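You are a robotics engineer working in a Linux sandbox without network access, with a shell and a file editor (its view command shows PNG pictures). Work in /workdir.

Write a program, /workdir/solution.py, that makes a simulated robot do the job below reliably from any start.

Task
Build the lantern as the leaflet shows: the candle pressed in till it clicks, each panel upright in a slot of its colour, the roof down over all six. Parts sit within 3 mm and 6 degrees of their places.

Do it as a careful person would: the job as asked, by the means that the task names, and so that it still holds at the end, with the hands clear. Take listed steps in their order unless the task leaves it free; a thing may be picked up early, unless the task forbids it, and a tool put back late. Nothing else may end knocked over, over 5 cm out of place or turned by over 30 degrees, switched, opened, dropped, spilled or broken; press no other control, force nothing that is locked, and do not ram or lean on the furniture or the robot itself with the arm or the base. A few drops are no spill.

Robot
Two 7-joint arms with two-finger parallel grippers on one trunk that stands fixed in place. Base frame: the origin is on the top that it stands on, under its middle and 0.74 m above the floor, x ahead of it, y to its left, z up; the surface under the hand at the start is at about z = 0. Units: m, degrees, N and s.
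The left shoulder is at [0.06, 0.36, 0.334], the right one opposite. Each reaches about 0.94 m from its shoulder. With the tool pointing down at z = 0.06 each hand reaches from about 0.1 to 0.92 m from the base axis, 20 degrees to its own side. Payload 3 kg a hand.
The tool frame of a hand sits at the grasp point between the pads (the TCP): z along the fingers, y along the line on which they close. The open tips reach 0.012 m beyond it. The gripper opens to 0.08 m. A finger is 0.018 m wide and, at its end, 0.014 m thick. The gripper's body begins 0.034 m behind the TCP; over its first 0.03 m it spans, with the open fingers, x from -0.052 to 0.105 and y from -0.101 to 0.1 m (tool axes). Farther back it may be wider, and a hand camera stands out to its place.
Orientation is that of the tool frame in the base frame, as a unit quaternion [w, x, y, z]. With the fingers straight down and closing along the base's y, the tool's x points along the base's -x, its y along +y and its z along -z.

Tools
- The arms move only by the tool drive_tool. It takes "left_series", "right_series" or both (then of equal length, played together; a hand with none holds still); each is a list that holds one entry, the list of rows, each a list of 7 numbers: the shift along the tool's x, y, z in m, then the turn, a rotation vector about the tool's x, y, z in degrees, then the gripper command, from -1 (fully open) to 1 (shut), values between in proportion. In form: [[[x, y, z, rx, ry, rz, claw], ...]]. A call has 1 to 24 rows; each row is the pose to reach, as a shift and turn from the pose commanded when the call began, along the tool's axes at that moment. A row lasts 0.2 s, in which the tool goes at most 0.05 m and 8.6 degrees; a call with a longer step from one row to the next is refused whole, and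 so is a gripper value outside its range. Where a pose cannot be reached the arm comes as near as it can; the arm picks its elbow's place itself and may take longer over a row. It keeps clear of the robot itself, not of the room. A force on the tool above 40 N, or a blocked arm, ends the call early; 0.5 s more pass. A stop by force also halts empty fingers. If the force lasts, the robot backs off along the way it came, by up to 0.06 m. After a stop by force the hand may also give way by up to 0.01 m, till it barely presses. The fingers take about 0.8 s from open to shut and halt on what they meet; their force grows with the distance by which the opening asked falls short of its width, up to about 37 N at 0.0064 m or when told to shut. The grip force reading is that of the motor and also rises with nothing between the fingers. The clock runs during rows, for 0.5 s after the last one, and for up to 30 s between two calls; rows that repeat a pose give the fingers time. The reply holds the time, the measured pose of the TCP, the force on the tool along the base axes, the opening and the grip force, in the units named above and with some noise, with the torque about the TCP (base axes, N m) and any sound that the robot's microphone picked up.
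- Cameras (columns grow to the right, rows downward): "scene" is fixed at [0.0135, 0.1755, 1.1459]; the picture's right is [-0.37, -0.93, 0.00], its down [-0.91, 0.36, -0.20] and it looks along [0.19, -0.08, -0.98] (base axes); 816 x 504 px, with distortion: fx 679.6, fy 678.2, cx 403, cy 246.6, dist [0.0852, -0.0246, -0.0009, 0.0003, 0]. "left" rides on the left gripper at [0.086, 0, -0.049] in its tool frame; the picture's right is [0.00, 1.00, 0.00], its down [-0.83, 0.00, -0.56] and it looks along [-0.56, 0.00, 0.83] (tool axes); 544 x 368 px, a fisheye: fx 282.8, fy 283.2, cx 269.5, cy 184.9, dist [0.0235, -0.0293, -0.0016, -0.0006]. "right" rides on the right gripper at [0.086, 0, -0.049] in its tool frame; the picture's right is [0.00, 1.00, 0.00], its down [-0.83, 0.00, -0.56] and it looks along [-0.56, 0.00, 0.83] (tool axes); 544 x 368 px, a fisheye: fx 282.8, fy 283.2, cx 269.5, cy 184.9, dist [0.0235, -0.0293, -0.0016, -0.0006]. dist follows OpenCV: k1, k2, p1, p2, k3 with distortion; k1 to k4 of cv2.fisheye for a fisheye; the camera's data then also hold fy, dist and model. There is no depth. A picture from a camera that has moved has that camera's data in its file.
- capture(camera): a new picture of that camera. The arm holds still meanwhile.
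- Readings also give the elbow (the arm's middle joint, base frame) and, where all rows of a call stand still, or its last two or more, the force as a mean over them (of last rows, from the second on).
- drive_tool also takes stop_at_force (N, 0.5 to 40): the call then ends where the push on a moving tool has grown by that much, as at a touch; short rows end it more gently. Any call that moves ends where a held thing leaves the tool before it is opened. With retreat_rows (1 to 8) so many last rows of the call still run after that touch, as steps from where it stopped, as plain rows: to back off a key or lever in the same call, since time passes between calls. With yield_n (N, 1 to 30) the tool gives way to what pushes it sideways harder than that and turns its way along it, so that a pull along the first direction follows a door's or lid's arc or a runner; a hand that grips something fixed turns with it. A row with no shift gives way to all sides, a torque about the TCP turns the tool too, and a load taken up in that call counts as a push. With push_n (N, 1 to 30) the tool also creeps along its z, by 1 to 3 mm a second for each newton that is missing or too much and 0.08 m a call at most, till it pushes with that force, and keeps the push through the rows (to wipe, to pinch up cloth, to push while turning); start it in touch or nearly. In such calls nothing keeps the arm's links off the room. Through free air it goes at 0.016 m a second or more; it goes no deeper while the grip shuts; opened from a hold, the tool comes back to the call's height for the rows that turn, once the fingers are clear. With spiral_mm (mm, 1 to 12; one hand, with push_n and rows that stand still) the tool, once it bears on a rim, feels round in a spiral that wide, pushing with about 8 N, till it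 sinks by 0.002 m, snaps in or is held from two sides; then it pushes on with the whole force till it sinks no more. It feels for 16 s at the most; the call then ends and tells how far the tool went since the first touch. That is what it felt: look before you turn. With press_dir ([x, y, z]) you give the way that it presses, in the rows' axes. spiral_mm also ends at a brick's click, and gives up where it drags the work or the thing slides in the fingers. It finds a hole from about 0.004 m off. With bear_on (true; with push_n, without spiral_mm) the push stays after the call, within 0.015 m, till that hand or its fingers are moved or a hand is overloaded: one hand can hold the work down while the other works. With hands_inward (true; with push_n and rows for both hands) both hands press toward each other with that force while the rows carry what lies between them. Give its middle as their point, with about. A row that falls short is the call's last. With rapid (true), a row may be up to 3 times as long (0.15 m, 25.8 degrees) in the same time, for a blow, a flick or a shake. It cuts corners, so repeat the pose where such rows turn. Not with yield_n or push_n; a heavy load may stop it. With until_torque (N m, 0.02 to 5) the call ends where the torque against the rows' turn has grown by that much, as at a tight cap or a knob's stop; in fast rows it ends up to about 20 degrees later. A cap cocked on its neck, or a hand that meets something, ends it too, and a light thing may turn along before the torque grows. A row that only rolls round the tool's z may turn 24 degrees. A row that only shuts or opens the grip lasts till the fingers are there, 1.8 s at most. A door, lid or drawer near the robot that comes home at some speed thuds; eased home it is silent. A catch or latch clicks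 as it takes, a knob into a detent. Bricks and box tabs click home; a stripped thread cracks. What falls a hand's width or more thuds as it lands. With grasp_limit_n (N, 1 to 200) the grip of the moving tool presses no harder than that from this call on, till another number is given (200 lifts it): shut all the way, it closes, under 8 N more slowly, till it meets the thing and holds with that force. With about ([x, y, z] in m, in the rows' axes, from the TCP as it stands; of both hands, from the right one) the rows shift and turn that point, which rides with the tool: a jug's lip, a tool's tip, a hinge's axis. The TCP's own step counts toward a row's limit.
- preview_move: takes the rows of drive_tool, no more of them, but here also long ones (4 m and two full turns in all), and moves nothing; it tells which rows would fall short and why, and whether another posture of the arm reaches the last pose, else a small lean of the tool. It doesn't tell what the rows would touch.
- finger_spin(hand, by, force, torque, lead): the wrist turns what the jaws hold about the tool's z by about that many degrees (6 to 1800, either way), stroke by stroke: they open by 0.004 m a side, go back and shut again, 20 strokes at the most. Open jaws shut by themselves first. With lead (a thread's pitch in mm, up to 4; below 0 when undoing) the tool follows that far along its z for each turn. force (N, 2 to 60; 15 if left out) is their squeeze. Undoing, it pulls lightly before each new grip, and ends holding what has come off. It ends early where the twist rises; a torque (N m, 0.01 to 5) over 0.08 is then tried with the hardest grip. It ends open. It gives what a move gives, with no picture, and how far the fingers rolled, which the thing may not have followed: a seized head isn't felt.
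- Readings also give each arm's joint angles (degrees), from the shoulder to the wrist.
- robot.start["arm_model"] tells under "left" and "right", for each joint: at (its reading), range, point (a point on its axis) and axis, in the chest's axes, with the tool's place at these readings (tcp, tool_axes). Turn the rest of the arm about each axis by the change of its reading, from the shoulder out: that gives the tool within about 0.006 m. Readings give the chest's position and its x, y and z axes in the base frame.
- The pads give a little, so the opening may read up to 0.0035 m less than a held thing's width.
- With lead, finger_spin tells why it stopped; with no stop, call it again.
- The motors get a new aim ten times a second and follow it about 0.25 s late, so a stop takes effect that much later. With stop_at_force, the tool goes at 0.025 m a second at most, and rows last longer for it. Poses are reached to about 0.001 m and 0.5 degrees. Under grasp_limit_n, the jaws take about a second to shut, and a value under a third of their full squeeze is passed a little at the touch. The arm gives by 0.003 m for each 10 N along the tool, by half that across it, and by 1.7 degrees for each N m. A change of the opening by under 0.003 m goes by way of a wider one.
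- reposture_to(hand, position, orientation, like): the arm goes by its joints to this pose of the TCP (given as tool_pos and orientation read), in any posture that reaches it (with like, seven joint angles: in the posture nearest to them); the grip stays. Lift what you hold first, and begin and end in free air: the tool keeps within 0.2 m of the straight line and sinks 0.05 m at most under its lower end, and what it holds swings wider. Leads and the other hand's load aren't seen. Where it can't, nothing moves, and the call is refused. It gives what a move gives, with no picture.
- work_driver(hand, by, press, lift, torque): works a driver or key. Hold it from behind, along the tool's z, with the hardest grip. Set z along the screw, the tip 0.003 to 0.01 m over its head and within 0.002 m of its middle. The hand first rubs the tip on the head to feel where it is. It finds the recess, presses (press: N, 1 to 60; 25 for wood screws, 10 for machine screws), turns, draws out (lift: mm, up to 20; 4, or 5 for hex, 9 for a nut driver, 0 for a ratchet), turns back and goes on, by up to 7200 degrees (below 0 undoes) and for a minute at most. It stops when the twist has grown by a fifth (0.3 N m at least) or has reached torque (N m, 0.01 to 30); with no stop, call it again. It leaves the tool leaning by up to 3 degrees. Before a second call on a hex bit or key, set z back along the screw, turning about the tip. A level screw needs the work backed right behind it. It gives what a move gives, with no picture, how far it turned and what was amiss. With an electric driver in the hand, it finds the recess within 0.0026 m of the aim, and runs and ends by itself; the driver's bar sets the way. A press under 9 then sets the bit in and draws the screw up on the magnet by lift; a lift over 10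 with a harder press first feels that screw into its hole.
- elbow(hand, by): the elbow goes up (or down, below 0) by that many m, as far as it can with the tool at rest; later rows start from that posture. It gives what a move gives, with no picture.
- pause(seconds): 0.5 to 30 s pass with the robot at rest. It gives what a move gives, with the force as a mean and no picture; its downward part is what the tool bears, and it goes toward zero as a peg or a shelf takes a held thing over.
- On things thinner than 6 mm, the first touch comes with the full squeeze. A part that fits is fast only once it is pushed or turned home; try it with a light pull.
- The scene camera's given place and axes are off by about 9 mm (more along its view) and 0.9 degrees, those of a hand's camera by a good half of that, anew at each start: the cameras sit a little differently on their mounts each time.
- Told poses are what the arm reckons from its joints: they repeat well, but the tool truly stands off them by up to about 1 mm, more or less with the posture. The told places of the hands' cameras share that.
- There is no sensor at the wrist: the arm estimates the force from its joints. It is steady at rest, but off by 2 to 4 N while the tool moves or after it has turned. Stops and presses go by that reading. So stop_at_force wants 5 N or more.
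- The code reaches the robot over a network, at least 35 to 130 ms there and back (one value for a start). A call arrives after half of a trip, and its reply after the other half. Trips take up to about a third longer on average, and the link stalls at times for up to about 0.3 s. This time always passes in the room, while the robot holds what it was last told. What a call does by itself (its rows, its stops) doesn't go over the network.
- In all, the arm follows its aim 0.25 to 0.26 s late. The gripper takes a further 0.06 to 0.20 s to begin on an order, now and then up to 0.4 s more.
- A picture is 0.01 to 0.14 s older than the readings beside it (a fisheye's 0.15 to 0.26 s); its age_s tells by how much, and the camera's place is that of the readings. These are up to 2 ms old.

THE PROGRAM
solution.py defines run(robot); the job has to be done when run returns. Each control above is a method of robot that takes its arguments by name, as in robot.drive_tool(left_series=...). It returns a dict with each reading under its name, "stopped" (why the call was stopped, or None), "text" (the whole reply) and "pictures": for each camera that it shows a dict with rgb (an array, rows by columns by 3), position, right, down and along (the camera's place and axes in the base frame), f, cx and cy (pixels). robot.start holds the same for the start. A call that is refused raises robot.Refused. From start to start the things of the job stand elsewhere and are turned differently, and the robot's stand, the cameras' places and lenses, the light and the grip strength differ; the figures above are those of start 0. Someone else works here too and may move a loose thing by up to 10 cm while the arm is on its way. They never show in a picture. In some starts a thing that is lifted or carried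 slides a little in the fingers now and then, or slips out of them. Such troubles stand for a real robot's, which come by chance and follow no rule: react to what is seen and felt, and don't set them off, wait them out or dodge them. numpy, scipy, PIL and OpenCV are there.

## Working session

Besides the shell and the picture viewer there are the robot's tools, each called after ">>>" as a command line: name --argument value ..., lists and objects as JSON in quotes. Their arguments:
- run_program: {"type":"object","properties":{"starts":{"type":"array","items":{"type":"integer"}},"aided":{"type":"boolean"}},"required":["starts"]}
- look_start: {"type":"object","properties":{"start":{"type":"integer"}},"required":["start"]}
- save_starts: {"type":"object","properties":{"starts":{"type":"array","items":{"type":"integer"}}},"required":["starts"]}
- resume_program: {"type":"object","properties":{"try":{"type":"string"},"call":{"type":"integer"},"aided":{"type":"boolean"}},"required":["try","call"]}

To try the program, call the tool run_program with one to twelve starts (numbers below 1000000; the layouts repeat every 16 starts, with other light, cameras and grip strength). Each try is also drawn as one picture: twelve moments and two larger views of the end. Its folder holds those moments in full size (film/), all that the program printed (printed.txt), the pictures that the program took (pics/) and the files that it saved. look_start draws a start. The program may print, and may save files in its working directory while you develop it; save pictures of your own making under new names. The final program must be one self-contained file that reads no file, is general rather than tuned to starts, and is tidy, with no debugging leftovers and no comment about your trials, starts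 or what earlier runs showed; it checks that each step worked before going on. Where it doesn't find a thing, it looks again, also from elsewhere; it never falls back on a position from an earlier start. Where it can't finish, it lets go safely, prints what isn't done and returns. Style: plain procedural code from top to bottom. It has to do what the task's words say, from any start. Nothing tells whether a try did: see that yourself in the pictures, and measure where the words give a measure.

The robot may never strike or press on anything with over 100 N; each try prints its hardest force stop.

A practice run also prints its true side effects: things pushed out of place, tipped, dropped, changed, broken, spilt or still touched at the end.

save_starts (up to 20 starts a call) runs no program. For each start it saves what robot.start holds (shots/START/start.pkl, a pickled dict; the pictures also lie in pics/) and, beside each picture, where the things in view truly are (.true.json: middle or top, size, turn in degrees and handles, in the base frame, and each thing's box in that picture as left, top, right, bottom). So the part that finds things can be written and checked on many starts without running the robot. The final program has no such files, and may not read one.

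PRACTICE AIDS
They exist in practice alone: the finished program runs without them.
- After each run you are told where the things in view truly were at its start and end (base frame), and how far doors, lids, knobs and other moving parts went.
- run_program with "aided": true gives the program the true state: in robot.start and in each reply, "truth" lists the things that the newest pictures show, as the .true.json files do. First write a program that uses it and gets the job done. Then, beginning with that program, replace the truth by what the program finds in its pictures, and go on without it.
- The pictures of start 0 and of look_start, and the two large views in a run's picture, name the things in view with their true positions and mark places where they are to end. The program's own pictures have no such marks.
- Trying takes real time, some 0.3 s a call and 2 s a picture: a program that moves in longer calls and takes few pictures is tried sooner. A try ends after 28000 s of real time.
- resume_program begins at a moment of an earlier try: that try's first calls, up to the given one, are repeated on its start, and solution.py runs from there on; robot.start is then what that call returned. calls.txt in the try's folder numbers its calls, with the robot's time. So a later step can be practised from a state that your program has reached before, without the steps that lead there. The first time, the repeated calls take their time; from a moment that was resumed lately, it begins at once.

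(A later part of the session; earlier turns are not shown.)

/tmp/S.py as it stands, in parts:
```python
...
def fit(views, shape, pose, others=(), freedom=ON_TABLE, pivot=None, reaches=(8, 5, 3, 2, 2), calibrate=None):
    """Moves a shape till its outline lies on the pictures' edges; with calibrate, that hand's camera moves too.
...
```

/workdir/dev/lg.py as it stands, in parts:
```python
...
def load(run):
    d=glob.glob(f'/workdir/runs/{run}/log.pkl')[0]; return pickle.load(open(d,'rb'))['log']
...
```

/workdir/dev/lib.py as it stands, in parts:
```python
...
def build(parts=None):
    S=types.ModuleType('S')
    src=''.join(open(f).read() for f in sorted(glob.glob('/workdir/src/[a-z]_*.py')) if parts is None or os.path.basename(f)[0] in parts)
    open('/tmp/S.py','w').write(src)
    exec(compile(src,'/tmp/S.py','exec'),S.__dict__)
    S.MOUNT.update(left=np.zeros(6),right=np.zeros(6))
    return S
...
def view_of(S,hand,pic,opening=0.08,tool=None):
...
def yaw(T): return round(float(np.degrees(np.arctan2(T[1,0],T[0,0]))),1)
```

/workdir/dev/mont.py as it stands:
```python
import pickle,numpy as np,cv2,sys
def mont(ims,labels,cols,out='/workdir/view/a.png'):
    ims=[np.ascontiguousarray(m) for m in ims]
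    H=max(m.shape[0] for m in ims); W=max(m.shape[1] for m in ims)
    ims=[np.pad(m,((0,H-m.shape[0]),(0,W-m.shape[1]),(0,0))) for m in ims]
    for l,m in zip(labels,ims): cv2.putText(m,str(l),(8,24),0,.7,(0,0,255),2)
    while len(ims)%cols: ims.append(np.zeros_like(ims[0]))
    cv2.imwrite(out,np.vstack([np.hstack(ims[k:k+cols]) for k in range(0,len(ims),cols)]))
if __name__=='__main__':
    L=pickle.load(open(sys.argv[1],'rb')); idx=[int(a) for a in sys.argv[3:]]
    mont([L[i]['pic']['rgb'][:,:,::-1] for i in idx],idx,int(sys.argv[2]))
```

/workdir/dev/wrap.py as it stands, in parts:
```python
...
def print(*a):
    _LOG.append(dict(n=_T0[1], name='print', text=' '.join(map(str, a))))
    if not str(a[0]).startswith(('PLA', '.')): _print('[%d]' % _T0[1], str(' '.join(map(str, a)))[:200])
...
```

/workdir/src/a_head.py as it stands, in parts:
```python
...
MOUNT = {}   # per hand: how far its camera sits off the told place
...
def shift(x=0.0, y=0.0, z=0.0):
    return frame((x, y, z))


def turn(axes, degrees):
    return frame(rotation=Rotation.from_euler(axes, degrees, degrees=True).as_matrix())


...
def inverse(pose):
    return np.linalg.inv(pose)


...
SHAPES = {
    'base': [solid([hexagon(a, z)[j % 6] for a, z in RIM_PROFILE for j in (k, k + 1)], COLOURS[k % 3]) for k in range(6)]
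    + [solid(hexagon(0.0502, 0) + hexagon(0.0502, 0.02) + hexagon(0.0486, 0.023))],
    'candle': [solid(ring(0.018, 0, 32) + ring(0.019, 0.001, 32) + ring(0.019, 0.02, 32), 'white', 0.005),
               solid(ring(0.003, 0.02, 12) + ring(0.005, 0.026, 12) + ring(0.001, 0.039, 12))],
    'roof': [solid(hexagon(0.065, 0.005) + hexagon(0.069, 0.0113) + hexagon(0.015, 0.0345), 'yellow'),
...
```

>>> run_program --starts '[130,131,132,133,134,135]'

```text
start 130: the program ran to its end; ended at 1123 s after 621 calls; force stops 1, the hardest at 40 N; side effects: none; picture: runs/035_start130/film.png
truly, at the start (base frame, m): lantern base middle [0.247, -0.003, 0.012], turned -104.0 degrees; pink panel middle [0.277, 0.166, 0.064], turned -93.0 degrees; orange panel middle [0.286, 0.338, 0.064], turned -93.0 degrees; green panel middle [0.388, 0.345, 0.064], turned -90.0 degrees; pink panel middle [0.388, 0.259, 0.064], turned -90.0 degrees; orange panel middle [0.389, 0.173, 0.064], turned -90.0 degrees; green panel middle [0.282, 0.252, 0.064], turned -93.0 degrees; lantern roof middle [0.179, -0.23, 0.034], turned -178.0 degrees; battery candle middle [0.395, 0.01, 0.02], turned -23.0 degrees; leaflet middle [0.555, 0.096, 0.133], turned -87.0 degrees; candle carton middle [0.64, 0.485, 0.035], turned -84.0 degrees; panel holder middle [0.388, 0.259, 0.012], turned -90.0 degrees; panel holder middle [0.282, 0.252, 0.012], turned -93.0 degrees
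truly, at the end (base frame, m): lantern base middle [0.246, -0.003, 0.012], turned -105.0 degrees; pink panel middle [0.195, 0.01, 0.064], turned -105.0 degrees; orange panel middle [0.282, 0.035, 0.064], turned -44.0 degrees; green panel middle [0.232, 0.048, 0.064], turned 15.0 degrees; pink panel middle [0.297, -0.015, 0.064], turned -105.0 degrees; orange panel middle [0.209, -0.04, 0.064], turned -44.0 degrees; green panel middle [0.259, -0.054, 0.064], turned -165.0 degrees; lantern roof middle [0.246, -0.003, 0.147], turned -164.0 degrees; battery candle middle [0.246, -0.003, 0.026], turned -48.0 degrees; cardamom box middle [0.32, -0.965, 0.01], turned -96.0 degrees; saffron box middle [0.2, -0.945, 0.01], turned -82.0 degrees; salt cup middle [0.28, 0.95, 0.018], turned -90.0 degrees; chili cup middle [0.37, 0.935, 0.018], turned -90.0 degrees; cardamom cup middle [0.26, 1.045, 0.018], turned -90.0 degrees; turmeric cup middle [0.35, 1.025, 0.018], turned -90.0 degrees; gift card carton middle [0.64, -0.795, 0.055], turned -86.0 degrees
the green panel slipped out of the fingers
the green panel did not stay in its place
the green panel is lost from sight
neither hand can get the green panel

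start 131: the program ran to its end; ended at 471 s after 260 calls; force stops 0; side effects: none; picture: runs/035_start131/film.png
truly, at the start (base frame, m): lantern base middle [0.343, -0.218, 0.012], turned -19.0 degrees; pink panel middle [0.205, -0.001, 0.064], turned -95.0 degrees; orange panel middle [0.22, 0.171, 0.064], turned -95.0 degrees; green panel middle [0.428, 0.209, 0.064], turned -116.0 degrees; pink panel middle [0.39, 0.132, 0.064], turned -116.0 degrees; orange panel middle [0.352, 0.054, 0.064], turned -116.0 degrees; green panel middle [0.213, 0.085, 0.064], turned -95.0 degrees; lantern roof middle [0.256, -0.431, 0.034], turned 99.0 degrees; battery candle middle [0.442, -0.395, 0.02], turned -163.0 degrees; leaflet middle [0.596, -0.15, 0.133], turned -86.0 degrees; lantern kit carton middle [0.63, -0.595, 0.075], turned -94.0 degrees; panel holder middle [0.39, 0.132, 0.012], turned -116.0 degrees; candle carton middle [0.64, 0.335, 0.035], turned -84.0 degrees
truly, at the end (base frame, m): lantern base middle [0.341, -0.219, 0.012], turned -20.0 degrees; pink panel middle [0.323, -0.267, 0.064], turned -20.0 degrees; orange panel middle [0.374, -0.259, 0.064], turned -140.0 degrees; green panel middle [0.289, -0.227, 0.064], turned 100.0 degrees; pink panel middle [0.36, -0.169, 0.064], turned 160.0 degrees; orange panel middle [0.307, -0.178, 0.064], turned -140.0 degrees; lantern roof middle [0.341, -0.217, 0.147], turned 40.0 degrees; salt cup middle [0.28, 0.8, 0.018], turned -90.0 degrees; chili cup middle [0.37, 0.785, 0.018], turned -90.0 degrees; turmeric cup middle [0.35, 0.875, 0.018], turned -90.0 degrees; mustard seed cup middle [0.35, 0.965, 0.018], turned -90.0 degrees; cumin cup middle [0.435, 0.915, 0.018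], turned -90.0 degrees; saffron box middle [0.2, -1.095, 0.01], turned -82.0 degrees; cardamom box middle [0.32, -1.115, 0.01], turned -96.0 degrees

start 132: the program ran to its end; ended at 537 s after 277 calls; force stops 0; side effects: none; picture: runs/035_start132/film.png
truly, at the start (base frame, m): lantern base middle [0.186, 0.054, 0.012], turned -81.0 degrees; pink panel middle [0.232, 0.22, 0.064], turned -114.0 degrees; orange panel middle [0.303, 0.376, 0.064], turned -114.0 degrees; green panel middle [0.399, 0.311, 0.064], turned -79.0 degrees; pink panel middle [0.416, 0.227, 0.064], turned -79.0 degrees; orange panel middle [0.433, 0.143, 0.064], turned -79.0 degrees; green panel middle [0.267, 0.298, 0.064], turned -114.0 degrees; lantern roof middle [0.312, -0.322, 0.034], turned -147.0 degrees; battery candle middle [0.417, -0.058, 0.02], turned -47.0 degrees; leaflet middle [0.59, -0.001, 0.133], turned -89.0 degrees; panel holder middle [0.416, 0.227, 0.012], turned -79.0 degrees; panel holder middle [0.267, 0.298, 0.012], turned -114.0 degrees; candle carton middle [0.64, 0.485, 0.035], turned -84.0 degrees
truly, at the end (base frame, m): lantern base middle [0.231, 0.054, 0.012], turned -82.0 degrees; pink panel middle [0.283, 0.061, 0.064], turned 98.0 degrees; orange panel middle [0.211, 0.006, 0.064], turned 158.0 degrees; green panel middle [0.263, 0.013, 0.064], turned -142.0 degrees; pink panel middle [0.179, 0.047, 0.064], turned -82.0 degrees; lantern roof middle [0.231, 0.054, 0.147], turned 158.0 degrees; salt cup middle [0.28, 0.95, 0.018], turned -90.0 degrees; saffron box middle [0.2, -0.945, 0.01], turned -82.0 degrees; chili cup middle [0.37, 0.935, 0.018], turned -90.0 degrees; cardamom box middle [0.32, -0.965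, 0.01], turned -96.0 degrees; cardamom cup middle [0.26, 1.045, 0.018], turned -90.0 degrees; turmeric cup middle [0.35, 1.025, 0.018], turned -90.0 degrees; cumin cup middle [0.435, 1.065, 0.018], turned -90.0 degrees

start 133: the program ran to its end; ended at 1150 s after 670 calls; force stops 0; side effects: none; picture: runs/035_start133/film.png
truly, at the start (base frame, m): lantern base middle [0.295, -0.192, 0.012], turned -87.0 degrees; pink panel middle [0.109, 0.056, 0.064], turned -111.0 degrees; green panel middle [0.39, 0.179, 0.064], turned -105.0 degrees; pink panel middle [0.368, 0.095, 0.064], turned -105.0 degrees; orange panel middle [0.347, 0.012, 0.064], turned -105.0 degrees; green panel middle [0.14, 0.137, 0.064], turned -111.0 degrees; lantern roof middle [0.29, -0.431, 0.034], turned -180.0 degrees; battery candle middle [0.083, -0.162, 0.02], turned 39.0 degrees; leaflet middle [0.556, -0.207, 0.133], turned -87.0 degrees; candle carton middle [0.59, 0.335, 0.035], turned -84.0 degrees; lantern kit carton middle [0.58, -0.595, 0.075], turned -94.0 degrees; panel holder middle [0.368, 0.095, 0.012], turned -105.0 degrees
truly, at the end (base frame, m): lantern base middle [0.295, -0.193, 0.012], turned -87.0 degrees; pink panel middle [0.242, -0.196, 0.064], turned -87.0 degrees; orange panel middle [0.318, -0.147, 0.064], turned -27.0 degrees; green panel middle [0.324, -0.237, 0.064], turned -147.0 degrees; pink panel middle [0.347, -0.19, 0.064], turned -87.0 degrees; orange panel middle [0.412, -0.104, 0.002], turned -172.0 degrees; green panel middle [0.265, -0.149, 0.064], turned -147.0 degrees; lantern roof middle [0.29, -0.431, 0.034], turned -180.0 degrees; salt cup middle [0.23, 0.8, 0.018], turned -90.0 degrees; leaflet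 middle [0.556, -0.207, 0.133], turned -87.0 degrees; chili cup middle [0.32, 0.785, 0.018], turned -90.0 degrees; cardamom cup middle [0.21, 0.895, 0.018], turned -90.0 degrees; turmeric cup middle [0.3, 0.875, 0.018], turned -90.0 degrees; panel holder middle [0.37, 0.095, 0.012], turned -104.0 degrees; mustard seed cup middle [0.3, 0.965, 0.018], turned -90.0 degrees; cumin cup middle [0.385, 0.915, 0.018], turned -90.0 degrees
the orange panel slipped out of the fingers
neither hand can get the orange panel
neither hand can get the orange panel
neither hand can get the orange panel
neither hand can get the orange panel
neither hand can get the orange panel
neither hand can get the orange panel
neither hand can get the orange panel
Not done: the orange panel, the roof.

start 134: the program ran to its end; ended at 470 s after 256 calls; force stops 0; side effects: none; picture: runs/035_start134/film.png
truly, at the start (base frame, m): lantern base middle [0.335, -0.149, 0.012], turned -130.0 degrees; pink panel middle [0.294, 0.039, 0.064], turned -65.0 degrees; orange panel middle [0.22, 0.195, 0.064], turned -65.0 degrees; green panel middle [0.384, 0.197, 0.064], turned -90.0 degrees; pink panel middle [0.383, 0.111, 0.064], turned -90.0 degrees; orange panel middle [0.383, 0.025, 0.064], turned -90.0 degrees; green panel middle [0.257, 0.117, 0.064], turned -65.0 degrees; lantern roof middle [0.404, -0.539, 0.034], turned 47.0 degrees; battery candle middle [0.163, -0.175, 0.02], turned -88.0 degrees; leaflet middle [0.598, -0.039, 0.133], turned -93.0 degrees; candle carton middle [0.64, 0.335, 0.035], turned -84.0 degrees; panel holder middle [0.383, 0.111, 0.012], turned -90.0 degrees; lantern kit carton middle [0.63, -0.595, 0.075], turned -94.0 degrees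; panel holder middle [0.257, 0.117, 0.012], turned -65.0 degrees
truly, at the end (base frame, m): lantern base middle [0.336, -0.149, 0.012], turned -130.0 degrees; pink panel middle [0.296, -0.115, 0.064], turned -130.0 degrees; orange panel middle [0.386, -0.131, 0.064], turned -70.0 degrees; green panel middle [0.328, -0.2, 0.064], turned 170.0 degrees; pink panel middle [0.377, -0.182, 0.064], turned -130.0 degrees; orange panel middle [0.287, -0.167, 0.064], turned -70.0 degrees; green panel middle [0.346, -0.097, 0.064], turned -10.0 degrees; lantern roof middle [0.336, -0.148, 0.147], turned 110.0 degrees; battery candle middle [0.336, -0.149, 0.026], turned -58.0 degrees; saffron box middle [0.2, -1.095, 0.01], turned -82.0 degrees; cardamom box middle [0.32, -1.115, 0.01], turned -96.0 degrees

start 135: the program ran to its end; ended at 486 s after 258 calls; force stops 0; side effects: none; picture: runs/035_start135/film.png
truly, at the start (base frame, m): lantern base middle [0.267, -0.176, 0.012], turned 46.0 degrees; pink panel middle [0.171, 0.023, 0.064], turned -104.0 degrees; orange panel middle [0.213, 0.19, 0.064], turned -104.0 degrees; green panel middle [0.368, 0.214, 0.064], turned -89.0 degrees; pink panel middle [0.369, 0.128, 0.064], turned -89.0 degrees; orange panel middle [0.37, 0.042, 0.064], turned -89.0 degrees; green panel middle [0.192, 0.107, 0.064], turned -104.0 degrees; lantern roof middle [0.416, -0.585, 0.034], turned 84.0 degrees; battery candle middle [0.244, -0.388, 0.02], turned -137.0 degrees; leaflet middle [0.594, -0.156, 0.133], turned -91.0 degrees; candle carton middle [0.64, 0.285, 0.035], turned -84.0 degrees; lantern kit carton middle [0.63, -0.645, 0.075], turned -94.0 degrees; panel holder middle [0.369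, 0.128, 0.012], turned -89.0 degrees
truly, at the end (base frame, m): lantern base middle [0.268, -0.176, 0.012], turned 46.0 degrees; pink panel middle [0.306, -0.212, 0.064], turned -134.0 degrees; orange panel middle [0.319, -0.161, 0.064], turned -74.0 degrees; green panel middle [0.256, -0.227, 0.064], turned 166.0 degrees; pink panel middle [0.23, -0.14, 0.064], turned -134.0 degrees; orange panel middle [0.218, -0.19, 0.064], turned 106.0 degrees; green panel middle [0.28, -0.125, 0.064], turned 166.0 degrees; lantern roof middle [0.268, -0.176, 0.147], turned -133.0 degrees; battery candle middle [0.268, -0.176, 0.026], turned 170.0 degrees; salt cup middle [0.28, 0.75, 0.018], turned -90.0 degrees; cardamom cup middle [0.26, 0.845, 0.018], turned -90.0 degrees; turmeric cup middle [0.35, 0.825, 0.018], turned -90.0 degrees; chili cup middle [0.37, 0.735, 0.018], turned -90.0 degrees; mustard seed cup middle [0.35, 0.915, 0.018], turned -90.0 degrees; cumin cup middle [0.435, 0.865, 0.018], turned -90.0 degrees; lantern kit carton middle [0.63, -0.645, 0.075], turned -94.0 degrees
```

View /workdir/runs/035_start133/film.png

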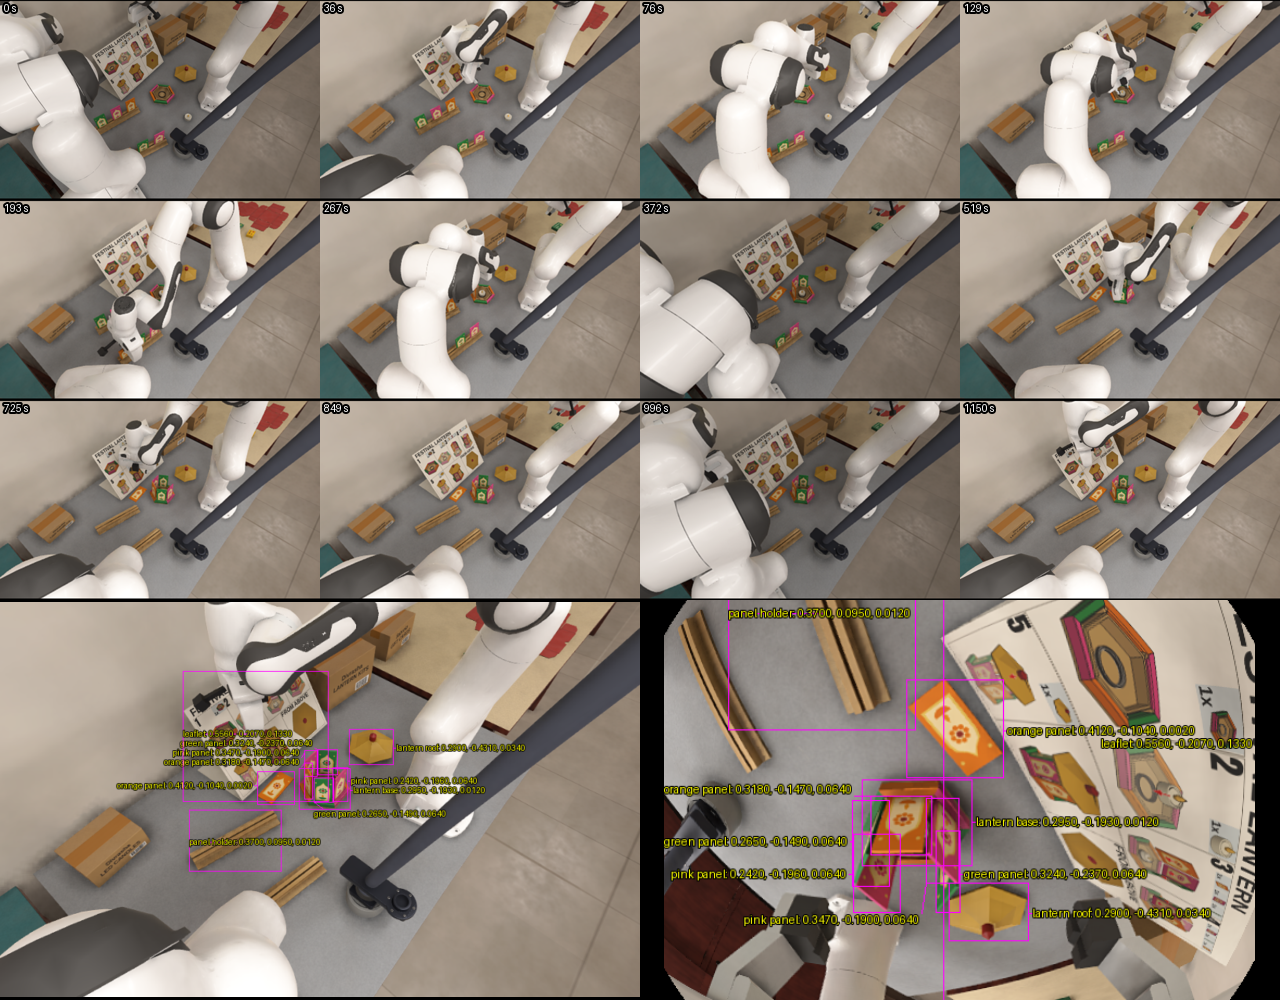

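View /workdir/runs/035_start130/film.png

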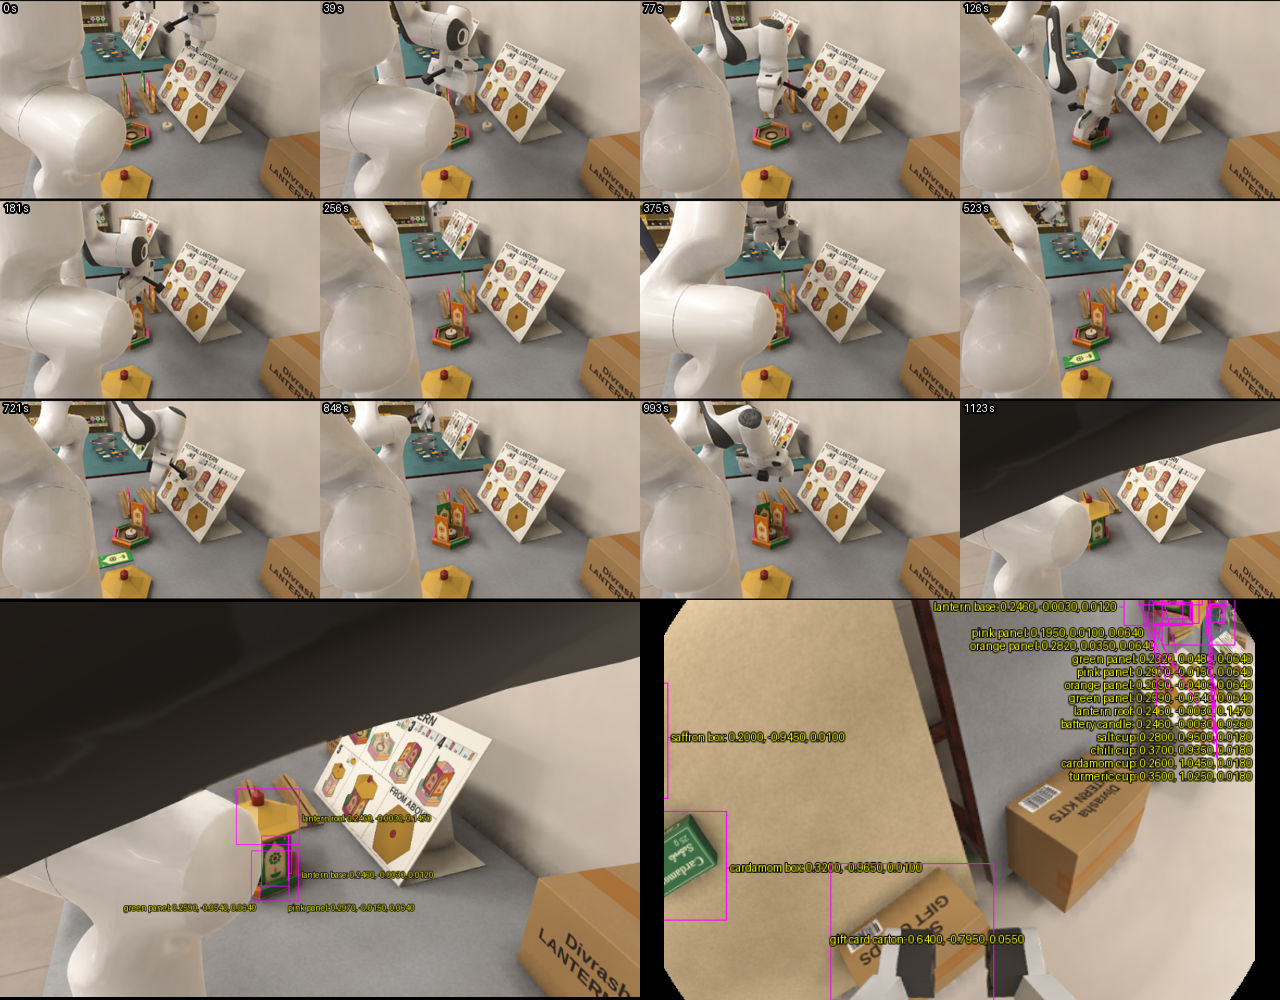

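```bash
cd /workdir/runs; ls 035_start133 035_start133/pics | head -150 | tr '\n' ' '; cat 035_start133/pics/$(ls 035_start133/pics | grep json | sed -n 30p); awk '{printf "%s:%s:%s ", $1,int($2),substr($4,1,1)}' 035_start133/calls.txt | cut -c1-5200
```

```text
035_start133: calls.txt film film.png pics printed.txt solution.py  035_start133/pics: 000_left.json 000_left.png 000_right.json 000_right.png 000_scene.json 000_scene.png 006_left.json 006_left.png 011_left.json 011_left.png 014_left.json 014_left.png 021_right.json 021_right.png 026_right.json 026_right.png 030_right.json 030_right.png 034_right.json 034_right.png 039_right.json 039_right.png 044_right.json 044_right.png 052_left.json 052_left.png 056_left.json 056_left.png 062_left.json 062_left.png 070_left.json 070_left.png 084_left.json 084_left.png 105_right.json 105_right.png 114_right.json 114_right.png 122_right.json 122_right.png 134_right.json 134_right.png 143_right.json 143_right.png 154_left.json 154_left.png 165_left.json 165_left.png 174_left.json 174_left.png 180_left.json 180_left.png 190_left.json 190_left.png 199_left.json 199_left.png 206_left.json 206_left.png 220_left.json 220_left.png 223_left.json 223_left.png 226_left.json 226_left.png 234_right.json 234_right.png 237_right.json 237_right.png 240_right.json 240_right.png 247_left.json 247_left.png 251_left.json 251_left.png 254_left.json 254_left.png 260_right.json 260_right.png 265_right.json 265_right.png 268_right.json 268_right.png 271_right.json 271_right.png 275_right.json 275_right.png 279_right.json 279_right.png 289_left.json 289_left.png 301_left.json 301_left.png 309_left.json 309_left.png 321_right.json 321_right.png 331_right.json 331_right.png 339_right.json 339_right.png 349_left.json 349_left.png 353_left.json 353_left.png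 356_left.json 356_left.png 363_right.json 363_right.png 367_right.json 367_right.png 370_right.json 370_right.png 377_left.json 377_left.png 380_left.json 380_left.png 383_left.json 383_left.png 389_right.json 389_right.png 392_right.json 392_right.png 395_right.json 395_right.png 399_right.json 399_right.png 403_right.json 403_right.png 407_right.json 407_right.png 414_left.json 414_left.png 417_left.json 417_left.png 421_left.json 421_left.png 427_right.json 427_right.png 430_right.json 430_right.png 433_right.json {"position": [0.3101, 0.5397, 0.4455], "right": [-0.0003, 1.0, -0.0008], "down": [0.9971, 0.0005, 0.076], "along": [0.076, -0.0008, -0.9971], "f": 282.8, "cx": 269.5, "cy": 184.9, "fy": 283.2, "dist": [0.0235, -0.0293, -0.0016, -0.0006], "model": "fisheye", "age_s": 0.225}1:1:r 2:3:r 3:5:r 4:6:p 5:6:c 6:8:r 7:9:r 8:10:p 9:11:c 10:12:r 11:13:p 12:13:c 13:15:r 14:17:r 15:19:r 16:21:r 17:22:p 18:22:c 19:24:r 20:26:r 21:27:p 22:27:c 23:29:r 24:30:p 25:30:c 26:36:r 27:37:p 28:37:c 29:41:r 30:44:r 31:45:p 32:45:c 33:48:r 34:51:r 35:52:p 36:52:c 37:57:r 38:59:r 39:62:r 40:64:r 41:65:p 42:65:c 43:69:r 44:70:p 45:70:c 46:72:r 47:76:r 48:79:r 49:80:p 50:80:c 51:92:d 52:95:r 53:96:r 54:101:d 55:102:p 56:102:c 57:104:d 58:106:d 59:107:d 60:109:d 61:110:d 62:112:r 63:114:r 64:115:r 65:120:d 66:121:p 67:121:c 68:123:d 69:124:d 70:126:d 71:127:d 72:129:d 73:130:d 74:140:d 75:143:r 76:145:r 77:148:r 78:151:r 79:153:r 80:155:r 81:157:r 82:162:d 83:163:p 84:163:c 85:165:d 86:167:d 87:168:d 88:170:d 89:172:d 90:173:d 91:174:p 92:174:c 93:175:d 94:178:d 95:183:r 96:184:r 97:189:d 98:190:p 99:190:c 100:192:d 101:194:d 102:195:d 103:197:d 104:198:d 105:202:r 106:206:r 107:211:d 108:212:p 109:212:c 110:214:d 111:215:d 112:217:d 113:218:d 114:219:d 115:220:d 116:221:p 117:221:c 118:223:d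 119:226:d 120:227:r 121:230:r 122:232:r 123:234:r 124:239:d 125:240:p 126:240:c 127:242:d 128:244:d 129:245:d 130:246:d 131:248:d 132:249:r 133:252:r 134:256:d 135:257:p 136:257:c 137:260:d 138:261:d 139:264:d 140:265:d 141:266:d 142:267:d 143:268:p 144:268:c 145:269:d 146:272:d 147:274:r 148:278:d 149:279:p 150:279:c 151:282:d 152:284:d 153:285:d 154:286:d 155:288:d 156:290:r 157:295:d 158:296:p 159:296:c 160:298:d 161:299:d 162:302:d 163:304:d 164:305:d 165:306:d 166:307:p 167:307:c 168:308:d 169:310:d 170:312:r 171:317:d 172:318:p 173:318:c 174:320:d 175:322:d 176:323:d 177:324:d 178:326:d 179:328:r 180:329:d 181:330:d 182:332:r 183:334:r 184:336:r 185:337:p 186:337:c 187:339:r 188:340:p 189:340:c 190:342:r 191:343:p 192:343:c 193:344:d 194:346:r 195:348:r 196:350:r 197:352:r 198:353:p 199:353:c 200:355:r 201:357:p 202:357:c 203:358:r 204:360:p 205:360:c 206:365:r 207:367:r 208:368:r 209:370:r 210:371:p 211:371:c 212:373:r 213:375:r 214:376:p 215:376:c 216:379:r 217:380:p 218:380:c 219:383:r 220:384:r 221:387:r 222:389:r 223:390:p 224:390:c 225:392:r 226:393:r 227:395:p 228:395:c 229:396:r 230:397:p 231:397:c 232:411:r 233:412:p 234:412:c 235:416:r 236:417:p 237:417:c 238:420:r 239:422:r 240:423:p 241:423:c 242:430:d 243:433:r 244:435:r 245:437:r 246:439:r 247:441:r 248:445:d 249:446:p 250:447:c 251:449:d 252:451:d 253:452:d 254:453:d 255:455:d 256:458:r 257:460:r 258:461:r 259:466:d 260:467:p 261:467:c 262:469:d 263:470:d 264:473:d 265:474:d 266:475:d 267:476:d 268:477:p 269:477:c 270:478:d 271:482:d 272:486:r 273:487:r 274:489:r 275:492:r 276:494:r 277:497:r 278:501:d 279:502:p 280:503:c 281:505:d 282:507:d 283:508:d 284:510:d 285:511:d 286:513:r 287:517:d 288:519:p 289:519:c 290:521:d 291:522:d 292:525:d 293:526:d 294:527:d 295:528:d 296:529:p 297:529:c 298:530:d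 299:534:d 300:536:d 301:538:r 302:540:r 303:543:r 304:545:r 305:546:p 306:546:c 307:548:r 308:550:r 309:551:p 310:551:c 311:552:r 312:553:p 313:553:c 314:555:d 315:557:r 316:559:r 317:561:r 318:563:r 319:564:p 320:564:c 321:566:r 322:568:r 323:569:p 324:569:c 325:571:r 326:572:p 327:572:c 328:578:r 329:580:r 330:582:r 331:583:r 332:584:p 333:584:c 334:586:r 335:588:p 336:588:c 337:589:r 338:590:p 339:590:c 340:593:r 341:595:r 342:597:r 343:599:r 344:600:p 345:600:c 346:602:r 347:603:p 348:603:c 349:605:r 350:606:p 351:606:c 352:619:r 353:620:p 354:620:c 355:622:r 356:625:r 357:626:p 358:626:c 359:629:r 360:630:r 361:631:p 362:631:c 363:637:d 364:640:r 365:643:r 366:645:r 367:647:r 368:648:p 369:648:c 370:650:r 371:651:p 372:651:c 373:653:r 374:654:p 375:654:c 376:656:r 377:659:r 378:661:r 379:663:r 380:664:p 381:664:c 382:666:r 383:667:p 384:667:c 385:669:r 386:670:p 387:670:c 388:676:r 389:677:r 390:680:r 391:682:r 392:683:p 393:683:c 394:685:r 395:686:r 396:687:p 397:687:c 398:689:r 399:690:p 400:690:c 401:693:r 402:695:r 403:697:r 404:699:r 405:700:p 406:700:c 407:702:r 408:703:r 409:704:p 410:705:c 411:706:r 412:707:p 413:707:c 414:720:r 415:721:p 416:721:c 417:725:r 418:726:p 419:726:c 420:729:r 421:731:r 422:732:p 423:732:c 424:738:d 425:742:r 426:744:r 427:747:r 428:749:r 429:750:p 430:750:c 431:752:r 432:753:r 433:755:p 434:755:c 435:756:r 436:757:p 437:757:c 438:759:r 439:761:r 440:763:r 441:765:r 442:766:p 443:766:c 444:768:r 445:770:r 446:771:p 447:771:c 448:772:r 449:773:p 450:774:c 451:779:r 452:782:r 453:784:r 454:786:r 455:787:p 456:787:c 457:789:r 458:790:p 459:790:c 460:792:r 461:793:p 462:793:c 463:796:r 464:798:r 465:801:r 466:803:r 467:804:p 468:804:c 469:806:r 470:807:p 471:807:c 472:809:r 473:810:p 474:810:c 475:822:r 476:823:p 477:823:c 478:826:r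 479:829:r 480:830:p 481:830:c 482:833:r 483:835:r 484:836:p 485:836:c 486:842:d 487:845:r 488:848:r 489:850:r 490:852:r 491:853:p 492:853:c 493:855:r 494:856:p 495:856:c 496:858:r 497:859:p 498:859:c 499:862:r 500:864:r 501:866:r 502:867:r 503:868:p 504:868:c 505:870:r 506:871:p 507:871:c 508:873:r 509:874:p 510:874:c 511:880:r 512:883:r 513:885:r 514:887:r 515:888:p 516:888:c 517:890:r 518:892:r 519:893:p 520:893:c 521:895:r 522:896:p 523:897:c 524:899:r 525:900:r 526:902:r 527:904:r 528:905:p 529:905:c 530:907:r 531:909:r 532:910:p 533:910:c 534:913:r 535:914:p 536:914:c 537:927:
```

```bash
cd /workdir/dev; cat > fp.py <<'E'
# pictures of a run without log: fp.py RUN cols first last  (indices of captures)
from lib import *
d='/workdir/runs/'+sys.argv[1]
caps=[l.split() for l in open(d+'/calls.txt')]; ns=[(int(c[0]),c[1]) for c in caps if c[3]=='capture']
files=[f for f in sorted(glob.glob(d+'/pics/*.png')) if not os.path.basename(f).startswith('000')]
sel=[(n,t,f) for (n,t),f in zip(ns,files) if (int(sys.argv[3])<=n<=int(sys.argv[4]) if len(sys.argv)==5 else str(n) in sys.argv[3:])]
print(len(ns),len(files),[(n,t,os.path.basename(f)[4]) for n,t,f in sel])
k=float(os.environ.get('Z',.6))
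mont([cv2.resize(cv2.imread(f),None,fx=k,fy=k,interpolation=cv2.INTER_AREA) for n,t,f in sel],[n for n,t,f in sel],int(sys.argv[2]))
E
awk '$1>100 && $1<470 {printf "%s", ($4=="capture") ? "C"$1" " : substr($4,1,1)}' ../runs/035_start130/calls.txt; echo; python fp.py 035_start130 5 175 275
```

```text
pC102 dddddrdpC111 ddddddpC119 ddrrrdpC127 ddddddddrrrrpC141 rpC144 rpC147 drrrrpC154 rpC157 rpC160 rrrrpC166 rrpC170 rpC173 rrrrpC179 rrpC183 rpC186 rrrrpC192 rpC195 rpC198 drrrrrdpC207 dddddrrdpC217 ddddddpC225 drrrrpC232 rrpC236 rpC239 drrrrpC246 rrpC250 rpC253 rrrrpC259 rpC262 rpC265 rrrrpC271 rpC274 rpC277 rpC280 rrpC284 rpC287 rrrrpC293 rrpC297 rpC300 drrdddddrrrrrpC315 rrpC319 rrpC323 ddrrrrpC331 rpC334 rpC337 rrrrpC343 rpC346 rpC349 rrrrpC355 rrpC359 rpC362 rrrrpC368 rrpC372 rpC375 rpC378 rpC381 rpC384 rrrrrpC391 rpC394 rpC397 drrrdpC404 ddddddrrpC414 rrddddrrrrdpC427 ddddddpC435 ddrrrrdpC444 dddddrdpC453 ddddddpC461 ddrrrrdp
111 111 [(179, '313.8', 'r'), (183, '318.3', 'r'), (186, '321.1', 'r'), (192, '343.9', 'l'), (195, '350.9', 'l'), (198, '356.1', 'l'), (207, '380.9', 'r'), (217, '399.3', 'r'), (225, '408.6', 'r'), (232, '421.9', 'l'), (236, '426.4', 'l'), (239, '429.1', 'l'), (246, '441.1', 'r'), (250, '445.5', 'r'), (253, '448.2', 'r'), (259, '460.7', 'l'), (262, '463.8', 'l'), (265, '466.8', 'l'), (271, '475.9', 'r'), (274, '479.2', 'r')]
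```

```bash
cd /workdir/dev; Z=1 python fp.py 035_start130 3 192 195 198 207 217 225 239 253 280
```

```text
111 111 [(192, '343.9', 'l'), (195, '350.9', 'l'), (198, '356.1', 'l'), (207, '380.9', 'r'), (217, '399.3', 'r'), (225, '408.6', 'r'), (239, '429.1', 'l'), (253, '448.2', 'r'), (280, '496.1', 'r')]
```

View /workdir/view/a.png

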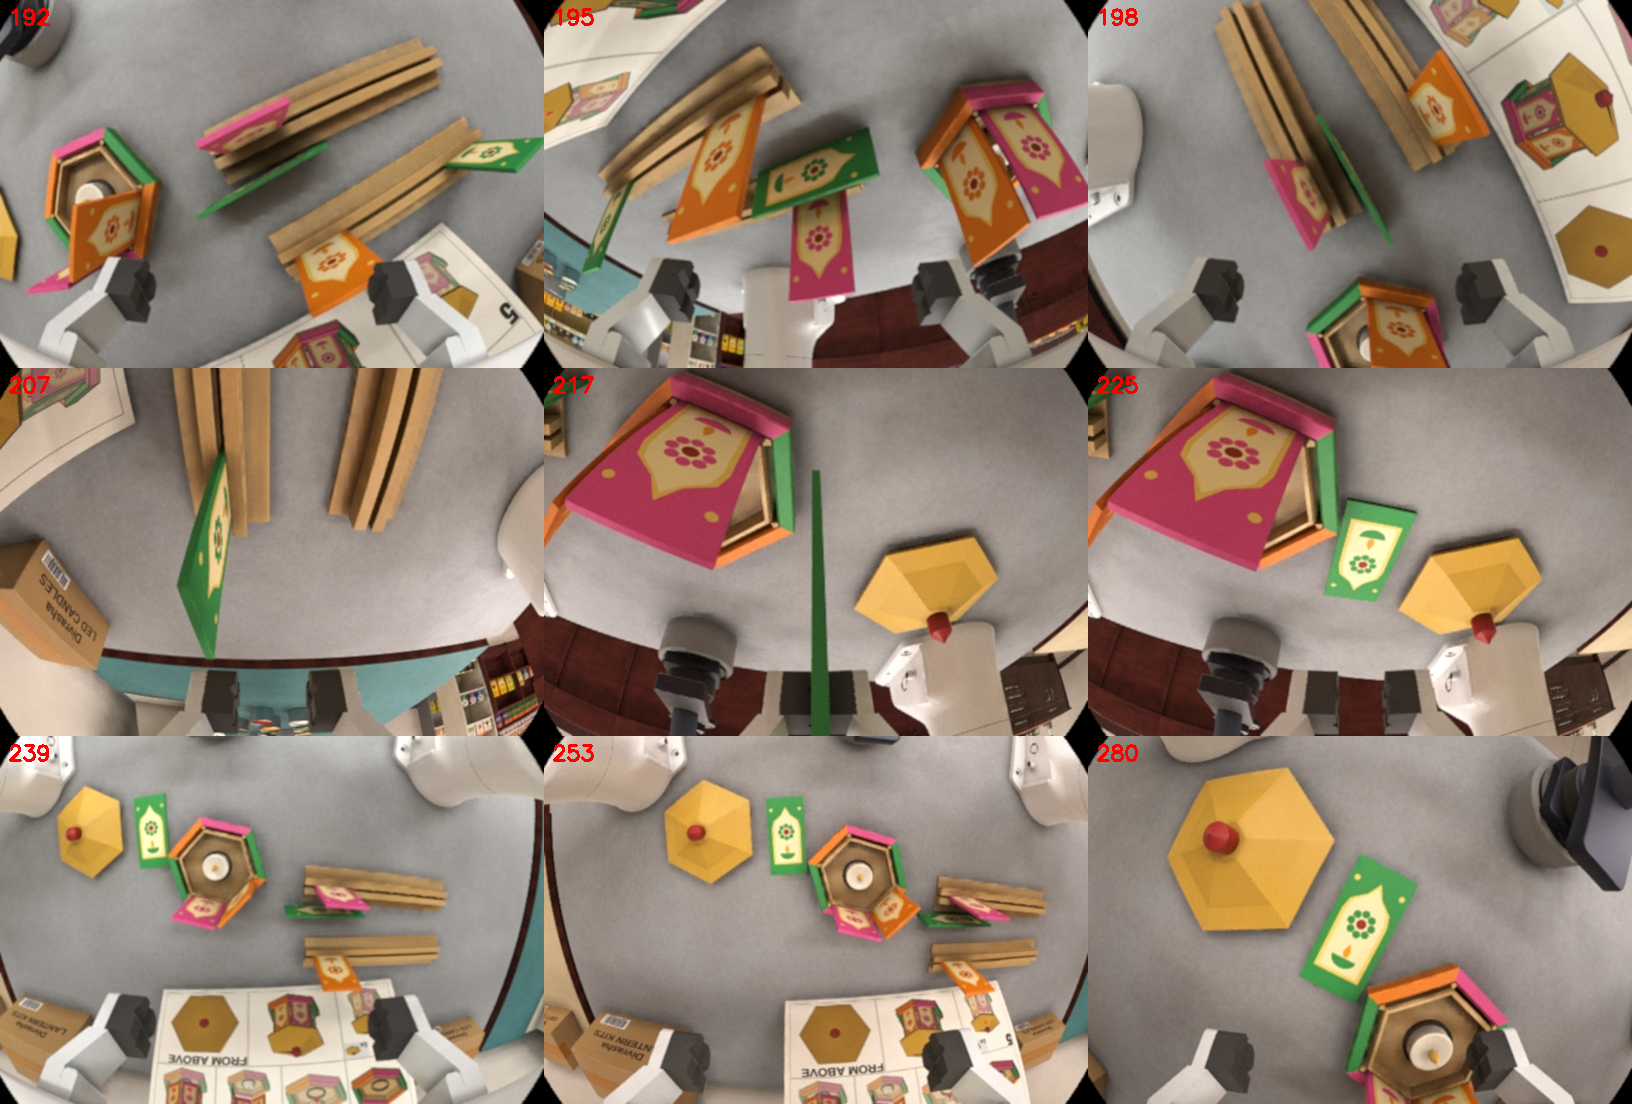

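```bash
cd /workdir/dev; cat > n1.py <<'E'
from lib import *
S=build()
d='/workdir/runs/035_start130'
caps=[l.split() for l in open(d+'/calls.txt')]; ns=[int(c[0]) for c in caps if c[3]=='capture']
files=dict(zip(ns,[f for f in sorted(glob.glob(d+'/pics/*.png')) if not os.path.basename(f).startswith('000')]))
def V(n,op=.08):
    f=files[n]; p=json.load(open(f[:-3]+'json')); p['rgb']=cv2.imread(f)[:,:,::-1].copy(); return view_of(S,'left' if 'left' in f else 'right',p,op)
if __name__=='__main__':
    print([(n,files[n][-8]) for n in ns[:14]])
    B=S.shift(.247,-.003)@S.turn('z',-104)
    rs=[n for n in ns[:12] if 'right' in files[n]]
    for off in (0,60,120):
        S.MOUNT['right']=np.zeros(6)
        P,sh=S.fit([V(n) for n in rs],S.SHAPES['base'],B@S.turn('z',off),reaches=(20,14,10,7,5,3,2,2),calibrate='right'); print(off,P[:3,3],yaw(P),sh,S.MOUNT['right'])
        if sh.mean()>.55: break
    for n in (111,119,217,225,427,435):
        v=V(n,.0034 if n in(111,217,427) else .016); T=v['tool']; r=S.inverse(P)@T
        print(n,v['hand'],'tool',T[:3,3].round(4),'z',T[:3,2],'in base: r',np.hypot(*r[:2,3]).round(4),'ang',np.degrees(np.arctan2(r[1,3],r[0,3])).round(1),'yaw',yaw(r))
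    print([l for l in open(d+'/calls.txt')][214:226])
E
python n1.py
```

```text
[(5, 'l'), (9, 'l'), (12, 'l'), (18, 'i'), (22, 'i'), (25, 'i'), (28, 'i'), (31, 'i'), (35, 'i'), (41, 'l'), (44, 'l'), (48, 'l'), (53, 'l'), (62, 'l')]
0 [ 0.247 -0.003  0.   ] -104.2 [0.609 0.607 0.762 0.619 0.577 0.604] [-0.002 -0.006  0.007  0.002  0.01  -0.001]
111 right tool [ 0.324 -0.022  0.152] z [-0.    -0.003 -1.   ] in base: r 0.0793 ang 90.0 yaw 0.0
119 right tool [ 0.324 -0.023  0.152] z [-0.002  0.002 -1.   ] in base: r 0.08 ang 89.4 yaw -0.1
217 right tool [ 0.267 -0.081  0.153] z [-0.17  -0.049 -0.984] in base: r 0.0806 ang 28.7 yaw 120.0
225 right tool [ 0.268 -0.081  0.152] z [-0.168 -0.048 -0.985] in base: r 0.0807 ang 28.9 yaw 120.0
427 right tool [0.224 0.074 0.152] z [-0.006  0.003 -1.   ] in base: r 0.0806 ang -149.4 yaw 119.2
435 right tool [0.225 0.075 0.153] z [-0.003 -0.001 -1.   ] in base: r 0.0808 ang -150.2 yaw 119.4
['215 398.2 s drive_tool\n', '216 399.3 s pause\n', '217 399.3 s capture\n', '218 401.4 s drive_tool\n', '219 402.7 s drive_tool\n', '220 404.8 s drive_tool\n', '221 405.8 s drive_tool\n', '222 406.5 s drive_tool\n', '223 407.5 s drive_tool\n', '224 408.5 s pause\n', '225 408.6 s capture\n', '226 410.5 s drive_tool\n']
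```

```bash
cd /workdir; ls; ls old dev runs | head -150; wc -l src/*.py solution.py
```

```text
__pycache__
dev
old
pics
plotlay.py
runs
shots
solution.py
src
start0
truth16.txt
view
dev:
an.py
b1.py
b2.py
b3.py
b4.py
b5.py
b6.py
c1.py
c2.py
c3.py
c4.py
c5.py
cal005.pkl
cal1.py
cal2.py
curves.pkl
d1.py
d2.py
d3.py
d4.py
d5.py
d6.py
dbg.py
e1.py
e2.py
e3.py
e4.py
f1.py
f2.py
f3.py
fallen.pkl
fp.py
g1.py
g2.py
g3.py
g4.py
g5.py
g6.py
h1.py
held.pkl
held2.pkl
hp1.py
hp10.py
hp11.py
hp2.py
hp3.py
hp4.py
hp5.py
hp6.py
hp7.py
hp8.py
hp9.py
hp_collect.py
hr1.py
hr2.py
hr3.py
kin.py
l1.py
l2.py
lay.py
lg.py
lib.py
m1.py
m2.py
m3.py
m4.py
m5.py
m6.py
mem.sh
mk.sh
mock.py
mock2.py
mockall.sh
mont.py
n1.py
pics.py
placed.pkl
pr1.py
pr2.py
reach.py
res.py
rf1.py
rf2.py
rf3.py
roofs.pkl
s1.py
s2.py
s3.py
s4.py
s5.py
strips.pkl
strips2.pkl
t1.py
top.py
tr.py
v.py
vis.py
wrap.py
x1.py
x2.py
x3.py
x4.py
x5.py
x6.py
xlib.py
z1.py

old:
src_a
src_b
src_c
src_d
src_e
src_f

runs:
002_start0
003_start0
004_start0
005_start0
006_start0
007_start2
007_start3
008_start3
009_start3
010_start3
011_start3
012_start2
013_start3
014_start2
015_start2
016_start1
016_start10
016_start4
016_start5
016_start6
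016_start7
017_start0
018_start0
018_start15
018_start4
018_start5
018_start8
018_start9
019_start11
019_start12
019_start13
019_start2
019_start3
   162 src/a_head.py
   288 src/b_see.py
   184 src/c_plan.py
   106 src/d_move.py
   205 src/e_find.py
   381 src/f_job.py
   133 src/g_rescue.py
   149 src/h_run.py
  1608 solution.py
  3216 total
```

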